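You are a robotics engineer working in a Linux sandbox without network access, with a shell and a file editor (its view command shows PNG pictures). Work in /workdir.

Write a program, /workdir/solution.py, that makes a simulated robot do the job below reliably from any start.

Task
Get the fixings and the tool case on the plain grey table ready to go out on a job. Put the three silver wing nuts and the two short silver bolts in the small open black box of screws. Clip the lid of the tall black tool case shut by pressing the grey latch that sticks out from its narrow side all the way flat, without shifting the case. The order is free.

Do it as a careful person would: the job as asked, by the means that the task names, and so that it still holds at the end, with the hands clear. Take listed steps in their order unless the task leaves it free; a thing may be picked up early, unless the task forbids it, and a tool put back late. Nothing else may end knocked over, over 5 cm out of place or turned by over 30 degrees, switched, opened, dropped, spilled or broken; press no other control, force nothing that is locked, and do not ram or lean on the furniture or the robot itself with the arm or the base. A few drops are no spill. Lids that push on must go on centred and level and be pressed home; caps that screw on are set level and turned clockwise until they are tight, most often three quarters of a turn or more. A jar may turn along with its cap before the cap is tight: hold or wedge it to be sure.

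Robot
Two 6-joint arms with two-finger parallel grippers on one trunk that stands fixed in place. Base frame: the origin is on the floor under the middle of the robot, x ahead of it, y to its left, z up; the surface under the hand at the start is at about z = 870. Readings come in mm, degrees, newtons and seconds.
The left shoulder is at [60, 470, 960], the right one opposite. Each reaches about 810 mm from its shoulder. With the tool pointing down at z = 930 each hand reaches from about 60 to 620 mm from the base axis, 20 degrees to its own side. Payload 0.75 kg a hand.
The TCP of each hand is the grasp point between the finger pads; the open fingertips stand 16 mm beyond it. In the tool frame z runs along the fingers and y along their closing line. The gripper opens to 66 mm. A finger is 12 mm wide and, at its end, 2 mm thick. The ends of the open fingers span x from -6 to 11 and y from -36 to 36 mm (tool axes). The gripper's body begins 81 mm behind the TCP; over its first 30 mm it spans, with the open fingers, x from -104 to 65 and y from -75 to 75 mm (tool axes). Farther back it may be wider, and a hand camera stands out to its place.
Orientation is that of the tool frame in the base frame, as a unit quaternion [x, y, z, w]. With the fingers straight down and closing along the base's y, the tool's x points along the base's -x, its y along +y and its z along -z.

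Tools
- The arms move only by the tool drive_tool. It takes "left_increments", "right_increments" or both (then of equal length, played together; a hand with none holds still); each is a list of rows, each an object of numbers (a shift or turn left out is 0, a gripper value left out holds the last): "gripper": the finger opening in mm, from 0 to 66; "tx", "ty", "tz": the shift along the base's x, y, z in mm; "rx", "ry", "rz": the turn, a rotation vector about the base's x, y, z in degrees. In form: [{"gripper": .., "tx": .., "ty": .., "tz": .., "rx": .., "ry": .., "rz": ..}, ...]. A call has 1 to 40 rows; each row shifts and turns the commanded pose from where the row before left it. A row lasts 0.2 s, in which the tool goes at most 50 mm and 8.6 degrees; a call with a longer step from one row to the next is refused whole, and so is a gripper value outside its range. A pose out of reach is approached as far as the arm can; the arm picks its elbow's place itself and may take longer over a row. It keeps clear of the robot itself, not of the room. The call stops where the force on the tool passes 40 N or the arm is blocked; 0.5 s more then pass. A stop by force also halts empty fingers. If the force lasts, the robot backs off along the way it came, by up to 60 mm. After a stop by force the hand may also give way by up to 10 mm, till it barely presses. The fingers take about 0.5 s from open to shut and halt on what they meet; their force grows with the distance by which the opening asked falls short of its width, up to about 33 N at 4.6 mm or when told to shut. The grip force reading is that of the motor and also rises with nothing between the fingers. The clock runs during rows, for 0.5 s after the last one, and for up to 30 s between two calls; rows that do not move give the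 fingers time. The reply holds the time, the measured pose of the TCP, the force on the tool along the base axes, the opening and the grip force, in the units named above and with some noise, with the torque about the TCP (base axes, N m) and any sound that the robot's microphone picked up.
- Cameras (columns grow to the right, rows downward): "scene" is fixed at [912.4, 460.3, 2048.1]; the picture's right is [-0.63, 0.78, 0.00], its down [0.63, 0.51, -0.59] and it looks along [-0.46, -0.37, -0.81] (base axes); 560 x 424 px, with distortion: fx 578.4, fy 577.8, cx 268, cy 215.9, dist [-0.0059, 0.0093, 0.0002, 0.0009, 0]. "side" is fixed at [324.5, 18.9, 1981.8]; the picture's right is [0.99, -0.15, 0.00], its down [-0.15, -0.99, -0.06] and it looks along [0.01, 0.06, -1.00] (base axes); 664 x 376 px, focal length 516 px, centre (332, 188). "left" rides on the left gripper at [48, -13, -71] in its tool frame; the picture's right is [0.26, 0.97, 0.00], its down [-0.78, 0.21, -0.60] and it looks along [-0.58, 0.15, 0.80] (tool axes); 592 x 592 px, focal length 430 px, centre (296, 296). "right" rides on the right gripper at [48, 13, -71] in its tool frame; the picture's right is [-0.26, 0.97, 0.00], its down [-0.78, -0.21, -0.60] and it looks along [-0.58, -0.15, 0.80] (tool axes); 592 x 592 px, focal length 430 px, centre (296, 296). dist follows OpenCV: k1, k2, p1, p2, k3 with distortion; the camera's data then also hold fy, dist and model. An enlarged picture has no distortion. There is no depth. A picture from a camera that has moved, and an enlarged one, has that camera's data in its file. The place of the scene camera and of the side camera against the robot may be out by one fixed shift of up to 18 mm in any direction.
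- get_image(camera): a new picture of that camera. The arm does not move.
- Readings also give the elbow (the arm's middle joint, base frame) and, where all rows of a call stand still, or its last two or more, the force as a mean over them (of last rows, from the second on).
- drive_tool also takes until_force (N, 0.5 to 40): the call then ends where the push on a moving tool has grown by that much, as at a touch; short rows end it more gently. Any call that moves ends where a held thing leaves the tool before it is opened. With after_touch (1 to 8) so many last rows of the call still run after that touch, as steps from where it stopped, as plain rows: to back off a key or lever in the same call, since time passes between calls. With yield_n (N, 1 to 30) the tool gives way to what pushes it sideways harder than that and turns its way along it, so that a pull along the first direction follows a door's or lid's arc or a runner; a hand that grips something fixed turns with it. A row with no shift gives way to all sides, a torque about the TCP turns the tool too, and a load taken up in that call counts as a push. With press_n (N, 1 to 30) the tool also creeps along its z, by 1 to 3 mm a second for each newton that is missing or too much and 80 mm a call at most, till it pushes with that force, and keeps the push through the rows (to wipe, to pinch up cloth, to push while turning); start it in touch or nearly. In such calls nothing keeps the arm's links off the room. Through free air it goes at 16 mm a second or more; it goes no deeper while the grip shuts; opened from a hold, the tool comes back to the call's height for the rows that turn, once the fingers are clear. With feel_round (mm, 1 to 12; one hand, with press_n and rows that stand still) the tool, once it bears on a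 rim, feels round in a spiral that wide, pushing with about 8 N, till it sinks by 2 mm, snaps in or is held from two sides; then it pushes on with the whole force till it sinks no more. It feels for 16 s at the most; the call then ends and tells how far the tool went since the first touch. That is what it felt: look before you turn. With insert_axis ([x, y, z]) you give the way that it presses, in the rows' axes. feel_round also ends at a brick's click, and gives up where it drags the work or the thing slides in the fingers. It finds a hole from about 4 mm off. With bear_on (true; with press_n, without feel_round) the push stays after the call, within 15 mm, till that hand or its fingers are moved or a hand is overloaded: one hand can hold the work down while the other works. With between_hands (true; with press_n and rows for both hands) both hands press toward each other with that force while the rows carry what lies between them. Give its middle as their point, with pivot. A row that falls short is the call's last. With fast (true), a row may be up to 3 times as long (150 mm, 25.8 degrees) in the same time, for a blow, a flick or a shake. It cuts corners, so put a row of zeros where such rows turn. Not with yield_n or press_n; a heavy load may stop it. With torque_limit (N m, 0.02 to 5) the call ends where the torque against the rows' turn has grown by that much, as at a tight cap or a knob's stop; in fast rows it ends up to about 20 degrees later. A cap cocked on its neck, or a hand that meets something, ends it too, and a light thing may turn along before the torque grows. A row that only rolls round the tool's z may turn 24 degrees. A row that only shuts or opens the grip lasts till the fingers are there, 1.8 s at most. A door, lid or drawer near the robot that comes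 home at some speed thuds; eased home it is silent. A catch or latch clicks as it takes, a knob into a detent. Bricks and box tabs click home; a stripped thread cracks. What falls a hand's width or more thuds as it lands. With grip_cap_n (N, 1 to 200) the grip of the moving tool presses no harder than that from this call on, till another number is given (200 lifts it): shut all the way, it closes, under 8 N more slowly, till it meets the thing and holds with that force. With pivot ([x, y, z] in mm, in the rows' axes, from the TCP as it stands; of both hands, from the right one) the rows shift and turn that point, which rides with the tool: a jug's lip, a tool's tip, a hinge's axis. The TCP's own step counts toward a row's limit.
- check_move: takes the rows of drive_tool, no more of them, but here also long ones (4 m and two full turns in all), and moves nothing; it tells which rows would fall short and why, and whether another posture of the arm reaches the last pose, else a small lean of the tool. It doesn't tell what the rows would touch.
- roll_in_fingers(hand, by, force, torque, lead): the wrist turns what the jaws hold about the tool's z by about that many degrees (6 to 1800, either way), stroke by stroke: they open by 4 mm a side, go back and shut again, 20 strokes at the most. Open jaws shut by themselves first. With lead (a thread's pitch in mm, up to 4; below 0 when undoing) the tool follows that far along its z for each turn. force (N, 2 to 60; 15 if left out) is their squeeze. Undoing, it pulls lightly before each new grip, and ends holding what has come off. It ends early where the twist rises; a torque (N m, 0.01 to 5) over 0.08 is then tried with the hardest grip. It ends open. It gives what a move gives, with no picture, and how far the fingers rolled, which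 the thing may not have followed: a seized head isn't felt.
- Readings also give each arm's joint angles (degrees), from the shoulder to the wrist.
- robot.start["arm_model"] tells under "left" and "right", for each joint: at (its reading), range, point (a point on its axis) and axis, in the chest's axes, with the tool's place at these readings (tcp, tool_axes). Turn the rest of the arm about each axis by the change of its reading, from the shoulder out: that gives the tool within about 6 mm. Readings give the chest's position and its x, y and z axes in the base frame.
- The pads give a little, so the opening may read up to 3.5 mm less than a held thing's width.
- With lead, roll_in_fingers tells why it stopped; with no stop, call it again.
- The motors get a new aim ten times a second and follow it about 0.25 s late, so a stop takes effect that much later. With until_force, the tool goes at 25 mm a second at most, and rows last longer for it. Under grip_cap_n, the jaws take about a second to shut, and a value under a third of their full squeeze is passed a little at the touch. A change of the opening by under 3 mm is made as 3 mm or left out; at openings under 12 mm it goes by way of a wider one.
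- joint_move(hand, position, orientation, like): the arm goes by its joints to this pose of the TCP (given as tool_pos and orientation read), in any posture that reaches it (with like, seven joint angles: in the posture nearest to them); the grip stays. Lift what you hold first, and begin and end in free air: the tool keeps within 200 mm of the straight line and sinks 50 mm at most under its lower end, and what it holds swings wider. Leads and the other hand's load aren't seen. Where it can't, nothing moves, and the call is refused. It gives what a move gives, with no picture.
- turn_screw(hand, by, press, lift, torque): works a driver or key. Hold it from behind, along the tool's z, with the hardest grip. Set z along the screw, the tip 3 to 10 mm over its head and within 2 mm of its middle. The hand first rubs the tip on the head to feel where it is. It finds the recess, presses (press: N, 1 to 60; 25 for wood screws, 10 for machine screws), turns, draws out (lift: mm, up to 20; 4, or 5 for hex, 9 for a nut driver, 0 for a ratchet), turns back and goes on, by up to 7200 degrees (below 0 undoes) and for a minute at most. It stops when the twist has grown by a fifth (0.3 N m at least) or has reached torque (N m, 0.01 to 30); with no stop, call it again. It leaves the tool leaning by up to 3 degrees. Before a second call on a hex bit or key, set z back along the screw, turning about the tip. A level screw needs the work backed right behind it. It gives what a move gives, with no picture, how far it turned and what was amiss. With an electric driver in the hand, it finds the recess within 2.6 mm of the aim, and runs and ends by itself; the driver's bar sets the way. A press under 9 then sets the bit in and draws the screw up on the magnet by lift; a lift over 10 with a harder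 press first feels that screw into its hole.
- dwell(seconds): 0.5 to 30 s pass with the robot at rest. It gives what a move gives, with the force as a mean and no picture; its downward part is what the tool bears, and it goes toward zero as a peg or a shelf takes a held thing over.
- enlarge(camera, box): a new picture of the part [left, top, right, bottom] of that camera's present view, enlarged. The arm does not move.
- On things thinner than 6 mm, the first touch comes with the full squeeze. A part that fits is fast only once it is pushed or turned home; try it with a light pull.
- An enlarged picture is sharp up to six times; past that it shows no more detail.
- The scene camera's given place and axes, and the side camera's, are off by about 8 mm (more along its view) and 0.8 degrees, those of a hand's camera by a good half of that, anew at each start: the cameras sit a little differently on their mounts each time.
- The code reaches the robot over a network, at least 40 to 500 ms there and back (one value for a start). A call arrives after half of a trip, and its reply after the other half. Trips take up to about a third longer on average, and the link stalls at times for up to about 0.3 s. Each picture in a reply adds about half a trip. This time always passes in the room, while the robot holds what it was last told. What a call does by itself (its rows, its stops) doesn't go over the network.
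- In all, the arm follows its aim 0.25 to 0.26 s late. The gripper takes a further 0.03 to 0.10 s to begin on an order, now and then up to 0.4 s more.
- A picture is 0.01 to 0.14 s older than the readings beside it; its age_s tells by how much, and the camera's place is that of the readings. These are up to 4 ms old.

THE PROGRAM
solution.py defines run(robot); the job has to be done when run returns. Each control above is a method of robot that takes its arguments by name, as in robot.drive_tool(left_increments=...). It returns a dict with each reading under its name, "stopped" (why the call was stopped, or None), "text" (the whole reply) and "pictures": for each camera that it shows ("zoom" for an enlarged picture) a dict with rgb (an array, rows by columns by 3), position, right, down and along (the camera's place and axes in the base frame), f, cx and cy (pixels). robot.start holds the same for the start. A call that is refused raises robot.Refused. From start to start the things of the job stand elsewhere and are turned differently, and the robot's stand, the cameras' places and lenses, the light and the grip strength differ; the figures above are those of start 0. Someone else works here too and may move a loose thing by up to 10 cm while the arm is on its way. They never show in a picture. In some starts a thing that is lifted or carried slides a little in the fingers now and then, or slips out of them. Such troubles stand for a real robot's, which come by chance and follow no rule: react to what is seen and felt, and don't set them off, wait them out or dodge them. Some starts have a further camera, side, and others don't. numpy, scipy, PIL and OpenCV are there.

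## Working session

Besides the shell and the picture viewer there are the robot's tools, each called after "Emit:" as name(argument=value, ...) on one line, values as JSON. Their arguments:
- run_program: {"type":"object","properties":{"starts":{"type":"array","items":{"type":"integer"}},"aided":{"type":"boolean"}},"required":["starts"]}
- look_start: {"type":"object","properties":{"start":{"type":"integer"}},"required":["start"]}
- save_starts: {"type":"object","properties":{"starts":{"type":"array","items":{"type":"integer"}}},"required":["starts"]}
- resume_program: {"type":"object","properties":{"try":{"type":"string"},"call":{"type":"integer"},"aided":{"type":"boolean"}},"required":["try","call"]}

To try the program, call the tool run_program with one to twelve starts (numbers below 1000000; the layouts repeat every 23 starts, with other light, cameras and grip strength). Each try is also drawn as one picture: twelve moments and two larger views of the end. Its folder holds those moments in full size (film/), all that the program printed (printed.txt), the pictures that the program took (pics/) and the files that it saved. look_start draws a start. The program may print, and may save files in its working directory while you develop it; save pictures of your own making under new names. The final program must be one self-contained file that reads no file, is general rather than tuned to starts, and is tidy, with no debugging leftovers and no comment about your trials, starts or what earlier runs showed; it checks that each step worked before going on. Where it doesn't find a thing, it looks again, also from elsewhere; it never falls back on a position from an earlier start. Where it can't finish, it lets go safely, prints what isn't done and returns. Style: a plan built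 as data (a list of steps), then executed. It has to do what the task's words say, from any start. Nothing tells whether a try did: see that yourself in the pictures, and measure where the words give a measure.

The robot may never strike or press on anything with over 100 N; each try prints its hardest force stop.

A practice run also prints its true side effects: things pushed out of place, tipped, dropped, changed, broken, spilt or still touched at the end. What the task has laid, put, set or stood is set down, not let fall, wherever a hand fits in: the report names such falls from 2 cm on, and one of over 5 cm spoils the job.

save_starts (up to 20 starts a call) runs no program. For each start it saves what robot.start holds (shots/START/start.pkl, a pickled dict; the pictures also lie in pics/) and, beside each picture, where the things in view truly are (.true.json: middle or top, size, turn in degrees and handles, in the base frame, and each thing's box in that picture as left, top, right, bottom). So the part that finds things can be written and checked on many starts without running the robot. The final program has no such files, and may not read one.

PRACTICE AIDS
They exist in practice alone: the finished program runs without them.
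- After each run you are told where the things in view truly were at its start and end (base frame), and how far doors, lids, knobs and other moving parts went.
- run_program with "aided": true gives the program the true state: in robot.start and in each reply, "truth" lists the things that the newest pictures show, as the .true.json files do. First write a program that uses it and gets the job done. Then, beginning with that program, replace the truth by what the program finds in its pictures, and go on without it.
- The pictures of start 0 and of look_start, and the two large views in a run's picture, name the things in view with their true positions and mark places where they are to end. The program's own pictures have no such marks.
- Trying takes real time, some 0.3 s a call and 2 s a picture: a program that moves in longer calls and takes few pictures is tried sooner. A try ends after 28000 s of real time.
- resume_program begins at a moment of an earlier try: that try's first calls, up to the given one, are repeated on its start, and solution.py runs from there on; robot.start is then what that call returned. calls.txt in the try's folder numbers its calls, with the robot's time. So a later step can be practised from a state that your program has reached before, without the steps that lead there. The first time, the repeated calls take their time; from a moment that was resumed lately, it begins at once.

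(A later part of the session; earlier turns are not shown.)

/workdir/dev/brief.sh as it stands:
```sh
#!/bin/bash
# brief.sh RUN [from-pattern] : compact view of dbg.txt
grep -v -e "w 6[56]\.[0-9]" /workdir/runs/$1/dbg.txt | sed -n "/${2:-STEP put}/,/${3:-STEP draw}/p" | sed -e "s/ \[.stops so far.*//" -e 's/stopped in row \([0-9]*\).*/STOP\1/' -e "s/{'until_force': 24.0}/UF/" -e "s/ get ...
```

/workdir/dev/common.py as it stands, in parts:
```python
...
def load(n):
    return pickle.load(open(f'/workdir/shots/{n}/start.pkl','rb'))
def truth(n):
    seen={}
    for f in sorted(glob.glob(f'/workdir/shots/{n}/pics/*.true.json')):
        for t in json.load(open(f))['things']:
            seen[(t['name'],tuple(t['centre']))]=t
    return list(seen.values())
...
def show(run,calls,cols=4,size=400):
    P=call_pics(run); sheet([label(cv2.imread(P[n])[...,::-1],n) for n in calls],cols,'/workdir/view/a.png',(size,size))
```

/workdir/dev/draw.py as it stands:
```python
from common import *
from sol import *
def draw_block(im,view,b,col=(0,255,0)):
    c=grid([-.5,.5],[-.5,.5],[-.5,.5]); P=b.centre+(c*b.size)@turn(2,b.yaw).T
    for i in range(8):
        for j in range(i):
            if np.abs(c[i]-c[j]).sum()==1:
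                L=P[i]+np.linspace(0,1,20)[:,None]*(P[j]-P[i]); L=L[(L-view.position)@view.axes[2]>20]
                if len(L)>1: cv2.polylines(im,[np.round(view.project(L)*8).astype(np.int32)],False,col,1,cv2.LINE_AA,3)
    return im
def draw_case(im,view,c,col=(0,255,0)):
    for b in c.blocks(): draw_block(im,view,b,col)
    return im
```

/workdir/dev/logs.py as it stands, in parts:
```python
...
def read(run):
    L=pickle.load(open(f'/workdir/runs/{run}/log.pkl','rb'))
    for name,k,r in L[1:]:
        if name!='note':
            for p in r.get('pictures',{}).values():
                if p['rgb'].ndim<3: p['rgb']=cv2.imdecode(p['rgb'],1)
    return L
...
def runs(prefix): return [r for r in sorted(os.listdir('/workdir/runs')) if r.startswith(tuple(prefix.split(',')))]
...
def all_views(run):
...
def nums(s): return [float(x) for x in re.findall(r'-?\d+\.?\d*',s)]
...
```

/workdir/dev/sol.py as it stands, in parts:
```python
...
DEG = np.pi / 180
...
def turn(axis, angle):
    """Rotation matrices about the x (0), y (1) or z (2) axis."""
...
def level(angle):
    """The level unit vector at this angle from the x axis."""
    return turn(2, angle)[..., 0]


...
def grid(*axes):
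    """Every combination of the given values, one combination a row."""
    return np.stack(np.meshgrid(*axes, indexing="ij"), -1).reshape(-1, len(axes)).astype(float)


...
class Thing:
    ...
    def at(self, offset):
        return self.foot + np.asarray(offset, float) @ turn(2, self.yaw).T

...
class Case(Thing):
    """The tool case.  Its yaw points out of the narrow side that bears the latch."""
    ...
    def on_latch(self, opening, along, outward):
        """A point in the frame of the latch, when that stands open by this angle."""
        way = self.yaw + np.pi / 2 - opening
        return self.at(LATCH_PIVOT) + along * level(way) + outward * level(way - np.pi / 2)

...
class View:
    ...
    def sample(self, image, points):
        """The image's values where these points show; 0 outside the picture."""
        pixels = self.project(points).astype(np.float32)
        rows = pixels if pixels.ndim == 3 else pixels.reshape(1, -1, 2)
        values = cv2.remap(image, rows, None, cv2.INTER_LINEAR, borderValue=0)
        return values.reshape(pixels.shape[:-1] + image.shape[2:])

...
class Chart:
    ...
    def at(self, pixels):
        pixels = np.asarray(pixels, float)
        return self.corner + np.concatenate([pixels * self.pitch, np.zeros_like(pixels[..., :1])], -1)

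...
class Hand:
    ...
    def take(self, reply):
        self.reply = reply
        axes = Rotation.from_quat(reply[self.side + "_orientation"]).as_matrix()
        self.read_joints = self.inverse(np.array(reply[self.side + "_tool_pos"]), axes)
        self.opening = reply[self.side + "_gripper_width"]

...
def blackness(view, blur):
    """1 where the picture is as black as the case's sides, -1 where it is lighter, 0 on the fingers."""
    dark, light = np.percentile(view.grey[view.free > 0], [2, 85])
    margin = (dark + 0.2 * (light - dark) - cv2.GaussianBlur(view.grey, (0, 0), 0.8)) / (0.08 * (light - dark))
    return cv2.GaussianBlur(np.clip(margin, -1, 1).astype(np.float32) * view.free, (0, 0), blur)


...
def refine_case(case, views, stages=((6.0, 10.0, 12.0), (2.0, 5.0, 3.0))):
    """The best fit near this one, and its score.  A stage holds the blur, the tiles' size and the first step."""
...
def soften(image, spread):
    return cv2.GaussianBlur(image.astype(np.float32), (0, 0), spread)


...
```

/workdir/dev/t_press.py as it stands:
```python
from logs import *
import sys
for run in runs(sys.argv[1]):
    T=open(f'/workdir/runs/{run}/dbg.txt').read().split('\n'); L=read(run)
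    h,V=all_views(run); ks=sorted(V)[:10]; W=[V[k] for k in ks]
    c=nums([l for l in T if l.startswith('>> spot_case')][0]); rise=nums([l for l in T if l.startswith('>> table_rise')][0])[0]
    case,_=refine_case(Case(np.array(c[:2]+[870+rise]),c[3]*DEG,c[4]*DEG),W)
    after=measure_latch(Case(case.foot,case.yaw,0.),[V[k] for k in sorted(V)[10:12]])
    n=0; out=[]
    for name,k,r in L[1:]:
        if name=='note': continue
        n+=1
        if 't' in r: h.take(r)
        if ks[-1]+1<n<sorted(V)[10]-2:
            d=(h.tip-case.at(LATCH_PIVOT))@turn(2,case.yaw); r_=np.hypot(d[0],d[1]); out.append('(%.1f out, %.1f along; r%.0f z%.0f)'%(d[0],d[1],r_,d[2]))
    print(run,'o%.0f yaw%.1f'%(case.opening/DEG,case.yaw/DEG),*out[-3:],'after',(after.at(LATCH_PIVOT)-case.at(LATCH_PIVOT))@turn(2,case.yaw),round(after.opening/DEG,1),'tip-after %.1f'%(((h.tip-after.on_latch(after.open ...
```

```bash
cd /workdir/dev; sed -n '/class\|def /p' ../runs/009_start0/solution.py | tail -12; grep -v "get_image" ../runs/009_start0/dbg.txt | sed -n '8,70p' | cut -c1-150; cat ../runs/009_start0/printed.txt | head -30
```

```text
    def table_chart(self, pitch=1.0):
    def survey(self):
    def latch_sweep(self, radius=60.0):
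def say(*a): print(*a,file=OUT,flush=True)
class Proxy:
    def __init__(s,robot): s.r=robot; s.start=robot.start; s.Refused=robot.Refused; LOG.append(('start',{},robot.start)); s.n=0
    def __getattr__(s,name):
        def f(**k):
def note(key,value): LOG.append(('note',key,value))
def save(): pickle.dump(LOG,open('log.pkl','wb'))
def run(robot):
    def tr(tag):
  13 l t22 4  [362.7, 99.5, 1149.1] F [-19.2, 14.4, -15.5] w 66.0 0.1  
  15 l t25 12  [314.8, 105.7, 1046.6] F [12.9, -18.7, 6.1] w 66.0 0.1  
  17 l t28 6  [283.3, 163.2, 1095.7] F [0.4, -3.1, -7.6] w 66.0 0.0  
  19 l t30 6  [355.2, 113.4, 1120.2] F [12.5, -14.9, 8.8] w 66.0 0.0  
  21 l t33 9  [485.0, 158.6, 1082.0] F [-20.5, 6.1, -7.4] w 66.0 0.0  
off [-0.   0.1  0.2 -0.2  2.5  3.1] [ 0.   0.  -0.  -5.   2.   9.3] table 870.3755630241141
Case(foot=array([ 461.6, -193.2,  870.4]), yaw=np.float64(1.57451610824273), opening=np.float64(1.1707248180116765)) [ 523.   -27.  1070.4]
hd -84.78687222232811 tilt 75.0 reach 535.4870393304772
  23 l t49 5  [539.3, 94.8, 1078.6] F [2.7, 0.2, 5.2] w 0.0 23.8  
  24 l t51 4  [539.0, 48.4, 1076.4] F [-18.1, 11.0, -2.5] w 0.0 24.1  
err [-0.1 -0.5 -1.7]
  25 l t52 1  [541.0, 47.3, 1078.9] F [-20.0, 9.2, -3.0] w 0.0 23.9  
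  26 l t53 2  [541.3, 47.8, 1078.8] F [14.3, -9.1, 0.2] w 0.0 24.2  
  27 l t54 1  [539.8, 48.5, 1072.3] F [11.2, -6.4, -3.7] w 0.0 24.3  
  28 l t55 1  [539.7, 48.8, 1075.4] F [1.3, -1.3, -8.3] w 0.0 24.7  
TR start [('catch', [532.0, -24.0], 70.0), ('e lid', [511.0, -353.0], 0.0), (' case', [445.0, -186.0], 90.0)] tip [ 532.1   33.1 1067.4]
  30 l t57 5  [519.2, 49.0, 1077.7] F [23.7, -11.1, 0.1] w 0.0 24.6  
err [ 1.1  0.7 -0.1]
TR 70 [('catch', [532.0, -24.0], 69.9), ('e lid', [511.0, -353.0], -0.0), (' case', [445.0, -186.0], 90.0)] tip [ 511.8   33.1 1070.2]
  32 l t59 5  [503.0, 45.0, 1077.3] F [23.1, -8.0, -0.5] w 0.0 24.2  
err [ 4.6  4.4 -0.4]
TR 50 [('catch', [530.0, -24.0], 56.3), ('e lid', [511.0, -353.0], -0.0), (' case', [444.0, -186.0], 90.0)] tip [ 495.7   29.1 1070. ]
  34 l t61 5  [483.6, 26.2, 1077.7] F [23.4, -9.3, -1.7] w 0.0 24.0  
err [ 0.9 -0.4  0.1]
TR 30 [('catch', [530.0, -24.0], 29.0), (' case', [444.0, -186.0], 90.0), ('e lid', [511.0, -353.0], -0.0)] tip [ 476.2   10.3 1070.5]
  36 l t64 7  [474.0, 12.0, 1080.7] F [-11.7, 14.3, -3.5] w 0.0 24.4  
err [-0.7 -0.9  3.1]
TR 15 [('catch', [529.0, -24.0], 12.2), (' case', [444.0, -186.0], 91.0), ('e lid', [511.0, -353.0], -0.0)] tip [ 466.6   -3.9 1073.4]
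  38 l t66 4  [470.6, -0.9, 1081.0] F [-14.0, 16.8, -3.0] w 0.0 24.5  
err [0.2 1.5 3.1]
TR 0 [('catch', [529.0, -25.0], -0.0), (' case', [444.0, -187.0], 91.0), ('e lid', [511.0, -354.0], -0.0)] tip [ 463.1  -16.7 1073.4]
  40 l t67 2  [470.7, -3.8, 1081.2] F [-12.2, 15.0, -0.4] w 0.0 24.9  
err [ 0.3 -1.4  3.3]
TR push1.5 [('catch', [529.0, -28.0], -0.0), (' case', [444.0, -190.0], 90.0), ('e lid', [511.0, -356.0], -0.0)] tip [ 463.2  -19.6 1073.7]
  42 l t68 1  [470.5, -6.0, 1080.8] F [-13.5, 16.4, -0.3] w 0.0 24.3  
err [ 0.1 -3.7  3. ]
TR push3 [('catch', [530.0, -30.0], -0.0), (' case', [444.0, -192.0], 90.0), ('e lid', [511.0, -359.0], -0.0)] tip [ 463.1  -21.9 1073.3]
  44 l t70 5  [464.8, 38.6, 1070.8] F [17.0, -12.2, -0.7] w 0.0 24.4  
TR off [('catch', [530.0, -30.0], -0.0), (' case', [444.0, -192.0], 90.0), ('e lid', [511.0, -359.0], 0.0)] tip [ 457.2   22.7 1064.2]
  46 l t74 9  [380.5, 132.4, 1137.3] F [0.9, -0.3, -8.9] w 65.7 0.1  
  48 l t76 5  [423.7, 145.5, 1096.3] F [1.0, -1.1, 6.9] w 65.7 0.0  
Case(foot=array([ 475. , -204.1,  870.4]), yaw=np.float64(1.6760928245601756), opening=np.float64(0.2461591148210416)) [ 519.2  -32.5 1070.4]
  50 l t82 10  [340.2, 363.9, 964.6] F [12.9, -6.2, -0.9] w 29.7 0.1  
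err [0.2 0.9 0.9]
  51 l t84 4  [338.8, 364.9, 927.6] F [-1.1, 1.0, 5.1] w 29.7 0.0  
  52 l t85 1  [338.6, 363.0, 926.9] F [-10.0, 4.3, -1.2] w 29.7 0.3  
  53 l t86 1  [340.5, 363.8, 928.7] F [1.4, -0.6, -8.0] w 29.7 0.0  
  54 l t88 5  [340.4, 362.8, 902.4] F [0.6, 1.8, 8.1] w 29.7 0.1  
err [0.2 0.1 1.3]
  55 l t89 3  [340.7, 362.1, 892.9] F [0.4, -2.7, 8.2] w 29.7 0.1  
TOUCH 4 lowest 3.8 [ 0.3 -0.7]
  56 l t90 1  [340.4, 363.0, 889.3] F [-0.1, -1.7, 7.9] w 29.7 0.1  
TOUCH 1 lowest 0.3 [-0.   0.2]
  57 l t91 1  [340.2, 363.0, 888.0] F [2.3, 0.7, 19.7] w 29.7 0.0  
TOUCH -2 lowest -1.0 [-0.2  0.2]
  58 l t92 1  [340.4, 363.0, 887.8] F [-1.7, 1.6, 32.4] w 29.7 0.0  
TOUCH -5 lowest -1.3 [0.1 0.3]
  59 l t94 7  [338.2, 362.9, 963.3] F [3.0, 0.8, -10.0] w 29.7 0.1  
err [-1.9 -0.  -5.3]
  60 l t97 11  [309.4, 17.1, 965.0] F [-6.0, 13.7, 0.4] w 29.7 0.0  
err [ 0.8  1.  -1. ]
  61 l t98 4  [306.3, 14.2, 931.2] F [-0.1, -2.4, 6.5] w 29.7 0.0  
  62 l t99 1  [310.4, 16.7, 929.1] F [-2.7, 4.3, 3.2] w 29.7 0.1  
```

```bash
cd /workdir/dev; python3 t_press.py 012 2>&1 | cut -c1-220; python3 -c "
from common import *
show('012_start15',[21,23,32,34])
"
```

```text
012_start12 o64 yaw88.7 (52.1 out, 29.6 along; r60 z-6) (28.4 out, 56.3 along; r63 z5) (9.5 out, 60.4 along; r61 z5) after [0.3 1.5 0. ] -1.9 tip-after -1.8
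012_start15 o74 yaw90.0 (30.5 out, 53.5 along; r62 z6) (11.5 out, 58.3 along; r59 z6) (9.2 out, 58.5 along; r59 z5) after [ 0.2 10.4  0. ] -0.4 tip-after -0.2
012_start16 o65 yaw89.3 (52.1 out, 29.3 along; r60 z-5) (28.4 out, 51.8 along; r59 z3) (10.4 out, 58.5 along; r59 z3) after [0.2 1.8 0. ] -1.4 tip-after -1.2
012_start18 o65 yaw91.5 (53.9 out, 28.8 along; r61 z-4) (27.1 out, 56.1 along; r62 z2) (10.2 out, 59.4 along; r60 z2) after [3.1 1.7 0. ] -6.9 tip-after -4.1
012_start20 o65 yaw90.0 (28.7 out, 52.2 along; r60 z1) (11.6 out, 60.0 along; r61 z3) (9.2 out, 59.6 along; r60 z3) after [-0.6  1.2  0. ] -3.9 tip-after -4.7
012_start21 o66 yaw89.6 (52.5 out, 30.5 along; r61 z-4) (29.6 out, 52.6 along; r60 z2) (10.7 out, 57.4 along; r58 z3) after [ 1.3 -0.2  0. ] -5.4 tip-after -4.3
012_start22 o67 yaw89.4 (52.9 out, 28.8 along; r60 z-3) (27.4 out, 54.1 along; r61 z-1) (10.1 out, 60.7 along; r62 z2) after [1.9 1.4 0. ] -4.9 tip-after -3.2
012_start7 o67 yaw90.0 (49.9 out, 28.5 along; r57 z-2) (29.3 out, 54.8 along; r62 z0) (9.3 out, 59.4 along; r60 z1) after [-0.4  3.5  0. ] -1.5 tip-after -2.0
```

View /workdir/view/a.png

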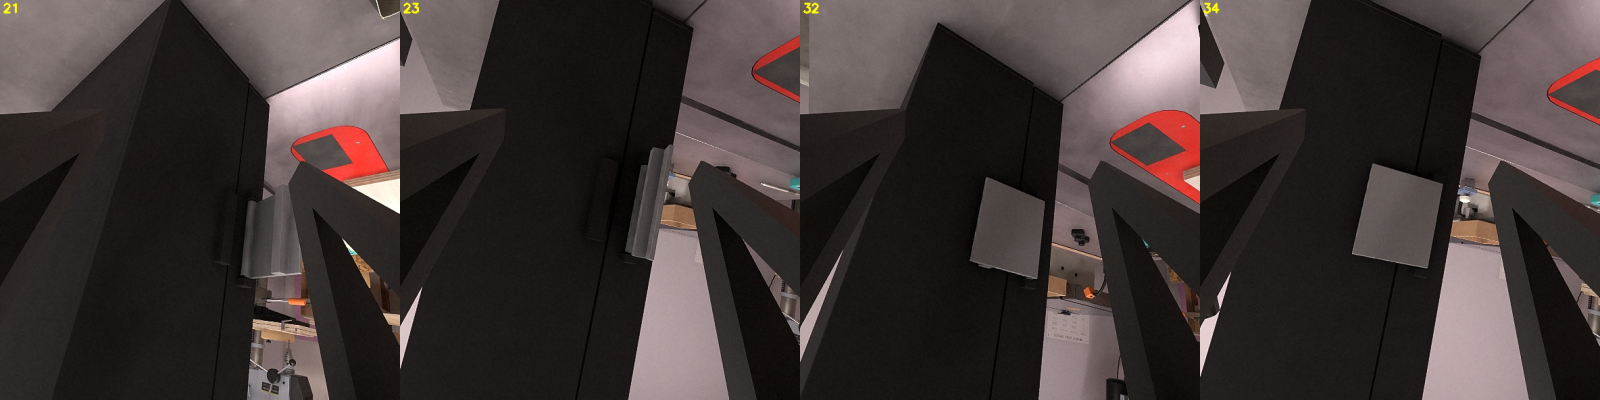

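```bash
cd /workdir/dev; cat > latchdata.py <<'E'
from logs import *
import sys
out={}
for run in runs('011,012'):
    T=open(f'/workdir/runs/{run}/dbg.txt').read().split('\n'); L=read(run)
    h,V=all_views(run); ks=sorted(V)[:10]; W=[V[k] for k in ks]
    c=nums([l for l in T if l.startswith('>> spot_case')][0]); rise=nums([l for l in T if l.startswith('>> table_rise')][0])[0]
    case,_=refine_case(Case(np.array(c[:2]+[870+rise]),c[3]*DEG,c[4]*DEG),W)
    n=0; tips=[]
    for name,k,r in L[1:]:
        if name=='note': continue
        n+=1
        if 't' in r: h.take(r)
        if ks[-1]+1<n<sorted(V)[10]-2: tips.append(h.tip)
    out[run]=(case,[V[k] for k in sorted(V)[10:12]],tips[-1],W)
pickle.dump(out,open('latch.pkl','wb'))
E
python3 latchdata.py; cat > t_latch2.py <<'E'
from logs import *
D=pickle.load(open('latch.pkl','rb'))
def measure(case, views, free=False, size=(71.,4.,80.), linear=True, rear=True):
    along = np.linspace(-0.8, 0.8, 16)
    unit = np.vstack([grid(along, [-1], [-1, 1]), grid([-1, 1], [-1], along)])
    outward = np.vstack([grid(0 * along, [0], [-1, 1]), grid([-1, 1], [0], 0 * along)])
    def moved(step): return Case(case.at(step[:3]), case.yaw, step[3] / 50)
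    def misfit(step, images, gap):
        plate = moved(step).plate(); axes=turn(2,plate.yaw); total=0
        edge=unit*(np.array(size)+([step[4],0,step[5]] if free else 0))/2
        for view,image in zip(views,images):
            e=edge.copy()
            if rear: e[(((view.position-plate.centre)@axes-edge)*outward).sum(1)>0,1]*=-1
            total+=view.sample(image, plate.centre + np.array([e - gap * outward, e + gap * outward]) @ axes.T).mean(1) @ [1, -1]
        return total
    n=6 if free else 4
    seeds = [np.r_[0, 0, 0, 50 * angle,np.zeros(n-4)] for angle in np.arange(0, 40, 15) * DEG]
    for blur, gap in ((6.0, 4.0), (1.5, 1.0))+(((1.0,0.6),) if linear else ()):
        images = [blackness(view, blur) for view in views]
        if gap<1: images=[-soften(v.grey,blur)/40 for v in views]
        fits = [optimize.minimize(misfit, seed, (images, gap), "Nelder-Mead", options=dict(initial_simplex=seed + gap * np.eye(n+1, n, -1))) for seed in seeds]
        best = min(fits, key=lambda fit: fit.fun); seeds = [best.x]
    return moved(best.x),best.x
if __name__=='__main__':
  for kw in (dict(linear=False,rear=False),dict(linear=False),dict(),dict(rear=False),dict(free=True),dict(free=True,rear=False)):
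    R=[]
    for run,(case,V,tip,W) in D.items():
        c,x=measure(case,V,**kw); R.append(np.r_[c.opening/DEG,(c.yaw+-c.opening)/DEG-90,(tip-c.on_latch(c.opening,31.5,0))@level(case.yaw),x[2],x[4:]])
    R=np.array(R); print(kw); print(R.T); print(' mean',R.mean(0),'sd',R.std(0))
E
python3 t_latch2.py
```

```text
{'linear': False, 'rear': False}
[[-1.3 -4.  -4.7 -2.5 -1.7 -0.3 -1.4 -7.  -3.8 -4.8 -4.9 -1.4]
 [ 0.6  4.   4.   2.6  0.4  0.3  0.7  8.5  3.7  4.4  4.2  1.4]
 [11.  10.5 10.9 11.2 10.3  9.2 10.9 10.9 12.  12.7 10.9 10.7]
 [ 1.3  1.9 -0.4  1.8 -0.   4.7  1.5  2.2  1.2  1.9 -0.8  1.9]]
 mean [-3.2  2.9 10.9  1.4] sd [1.9 2.3 0.8 1.4]
{'linear': False}
[[ 1.5 -0.3 -0.4  0.2  1.   2.   1.5 -0.9  0.3 -0.5 -0.5  1.4]
 [-2.2  0.2 -0.4 -0.2 -2.4 -2.  -2.2  2.4 -0.4  0.1 -0.1 -1.5]
 [ 9.8  9.2  9.9 10.1  9.1  8.8  9.6 11.1 11.  11.7 10.1  9.4]
 [ 1.2  1.9 -0.4  1.9  0.1  4.6  1.5  2.4  1.2  2.  -0.8  2. ]]
 mean [ 0.5 -0.7 10.   1.5] sd [1.  1.3 0.8 1.4]
{}
[[ 2.   1.2  0.4  1.   1.6  2.5  2.   0.9  0.9  0.5  0.5  2.2]
 [-2.7 -1.3 -1.2 -1.  -3.  -2.5 -2.7  0.6 -0.9 -0.9 -1.1 -2.2]
 [10.5 10.  10.5 11.3 10.1  9.7 10.5 12.6 11.6 12.5 10.6 10.2]
 [ 1.   1.6 -0.7  1.4 -0.3  4.4  1.2  1.9  0.9  1.6 -1.   1.7]]
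 mean [ 1.3 -1.6 10.8  1.1] sd [0.7 1.  0.9 1.4]
{'rear': False}
[[-0.5 -2.3 -2.9 -1.9 -1.   0.3 -0.7 -2.4 -2.9 -2.8 -3.  -0.6]
 [-0.2  2.2  2.2  1.9 -0.4 -0.3  0.   3.9  2.8  2.4  2.4  0.6]
 [11.5 11.4 12.1 12.3 11.2 10.  11.7 14.1 12.9 14.2 12.3 11.5]
 [ 1.   1.7 -0.6  1.5 -0.3  4.4  1.3  2.   0.9  1.8 -1.   1.7]]
 mean [-1.7  1.5 12.1  1.2] sd [1.1 1.4 1.2 1.4]
{'free': True}
[[ 1.3 -0.2 -0.1  0.2  0.8 -0.3  1.   2.4 -0.4  0.7 -0.2  1.3]
 [-2.   0.2 -0.6 -0.1 -2.2  0.4 -1.7 -1.   0.3 -1.2 -0.5 -1.4]
 [ 9.8  9.3 10.3 11.   9.3  7.2  9.6 13.7 10.6 12.6 10.4  9.5]
 [ 1.2  1.7 -0.7  1.4 -0.1  4.9  1.4  1.4  1.1  1.5 -1.   1.8]
 [-0.9 -1.  -0.7 -0.6 -1.  -2.6 -1.   0.7 -1.2 -0.1 -0.7 -0.9]
 [-0.4 -0.5 -0.   0.2 -0.5 -1.4 -0.5  1.  -0.7  0.5 -0.1 -0.4]]
 mean [ 0.5 -0.8 10.3  1.2 -0.8 -0.2] sd [0.8 0.8 1.6 1.4 0.7 0.6]
{'free': True, 'rear': False}
[[-1.9 -2.5 -2.8 -1.7 -2.4 -1.6 -1.9 -0.1 -2.7 -1.1 -2.4 -1.6]
 [ 1.2  2.5  2.   1.7  1.   1.7  1.2  1.6  2.7  0.7  1.8  1.6]
 [11.7 11.5 12.3 13.1 11.3  9.3 11.6 15.3 13.  15.  12.6 11.7]
 [ 0.9  1.5 -0.9  1.1 -0.4  4.6  1.2  1.3  0.7  1.  -1.3  1.5]
 [-0.9 -0.6 -0.3  0.1 -0.9 -1.4 -0.9  0.7 -0.8  0.4 -0.2 -0.6]
 [ 0.5  0.8  1.   1.2  0.5 -0.4  0.4  2.   0.6  1.8  1.   0.7]]
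 mean [-1.9  1.6 12.4  0.9 -0.4  0.8] sd [0.7 0.5 1.6 1.4 0.6 0.6]
```

```bash
cd /workdir/dev; W=200 ./brief.sh 012_start16 "STEP survey" "STEP draw" | grep -e "==" -e find_parts -e plan_grasp -e "w [0-9]\.[0-9] [1-9]" | awk '!/ l t/ || !(s++%6)' | cut -c1-230 | head -50; python3 -c "
from common import *
show('012_start20',[43,59,75,91,99,114],3,420)
for t in truth(16):
    if 'nut' in t['name'] or 'bolt' in t['name'] or 'box' in t['name']: print(t['name'],t['centre'],t['yaw'])
"
```

```text
== STEP survey the table 0
>> find_parts [N[310.5 163.4] y104 s0.84, N[426.5   0.4] y170 s0.83, N[534.5 105.4] y74 s0.80, B[341.3 205.5] y7 s0.56, B[682.2 155.6] y108 s0.49, B[ 664.2 -112.4] y167 s0.44, B[310.2  85.9] y169 s0.4
== STEP press the latch flat 0
  24 l t56 5  [527.4, 38.7, 1068.3] F [3.2, -1.7, 4.4] w 0.0 18.2  
== STEP put part 1 of 5 in the box 0
>> plan_grasp way [310.4 163.9 871.4] h -86 t -9 l  0
>> find_parts [N[309.5 164.4] y104 s0.89, B[338.9 205.1] y6 s0.52]
== STEP put part 2 of 5 in the box 0
>> plan_grasp way [427.3   0.4 872.3] h  -0 t 18 l  0
>> find_parts [N[427.   -0.6] y170 s0.90]
== STEP put part 3 of 5 in the box 0
>> plan_grasp way [536.7 104.9 877.6] h-191 t-21 l  0
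>> find_parts [N[535.  105.9] y74 s0.87]
  70 l t150 2  [537.7, 115.4, 890.6] F [-15.0, 13.5, -1.6] w 0.0 14.6  
== TROUBLE the part is not in the fingers
== STEP put part 3 of 5 in the box 1
>> find_parts [N[502.7 146.5] y74 s0.87, B[341.6 205.7] y6 s0.56, B[310.3  86. ] y170 s0.38, B[548.7 160.9] y93 s0.27, B[550.2 376.8] y88 s0.27, B[ 658.5 -108.8] y152 s0.25]
>> plan_grasp way [502.8 145.7 872. ] h -86 t 15 l  0
>> find_parts [N[501.7 146.5] y74 s0.80, B[548.4 179.6] y74 s0.53]
== STEP put part 4 of 5 in the box 0
>> plan_grasp way [341.6 205.7 870.4] h   6 t  0 l  0
>> find_parts [B[339.1 205. ] y6 s0.64]
  113 l t239 5  [382.3, 89.1, 954.1] F [1.6, -4.2, 6.2] w 5.0 23.0  
== STEP put part 5 of 5 in the box 0
>> plan_grasp way [310.8  85.9 872. ] h  -5 t 15 l  0
>> find_parts [B[306.6  86.2] y-4 s0.38]
  127 l t272 3  [381.6, 83.8, 980.4] F [12.9, -20.1, 3.6] w 5.0 23.2  
== STEP see that no part is left on the table 0
>> find_parts [B[ 659.8 -109.8] y155 s0.32, B[548.  155.9] y88 s0.31, B[556.2 428.9] y119 s0.29, B[234.7 350.9] y35 s0.29, B[550.8 377.9] y93 s0.27, B[549.2 360.2] y84 s0.25]
== STEP draw the hand back 0
wing nut [315.0, 170.0, 880.0] 106.0
box of wood screws [405.0, 86.0, 896.0] -173.0
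wing nut [540.0, 116.0, 880.0] 74.0
wing nut [434.0, 9.0, 880.0] -9.0
short hex bolt [347.0, 212.0, 874.0] -90.0
short hex bolt [313.0, 92.0, 874.0] -90.0
```

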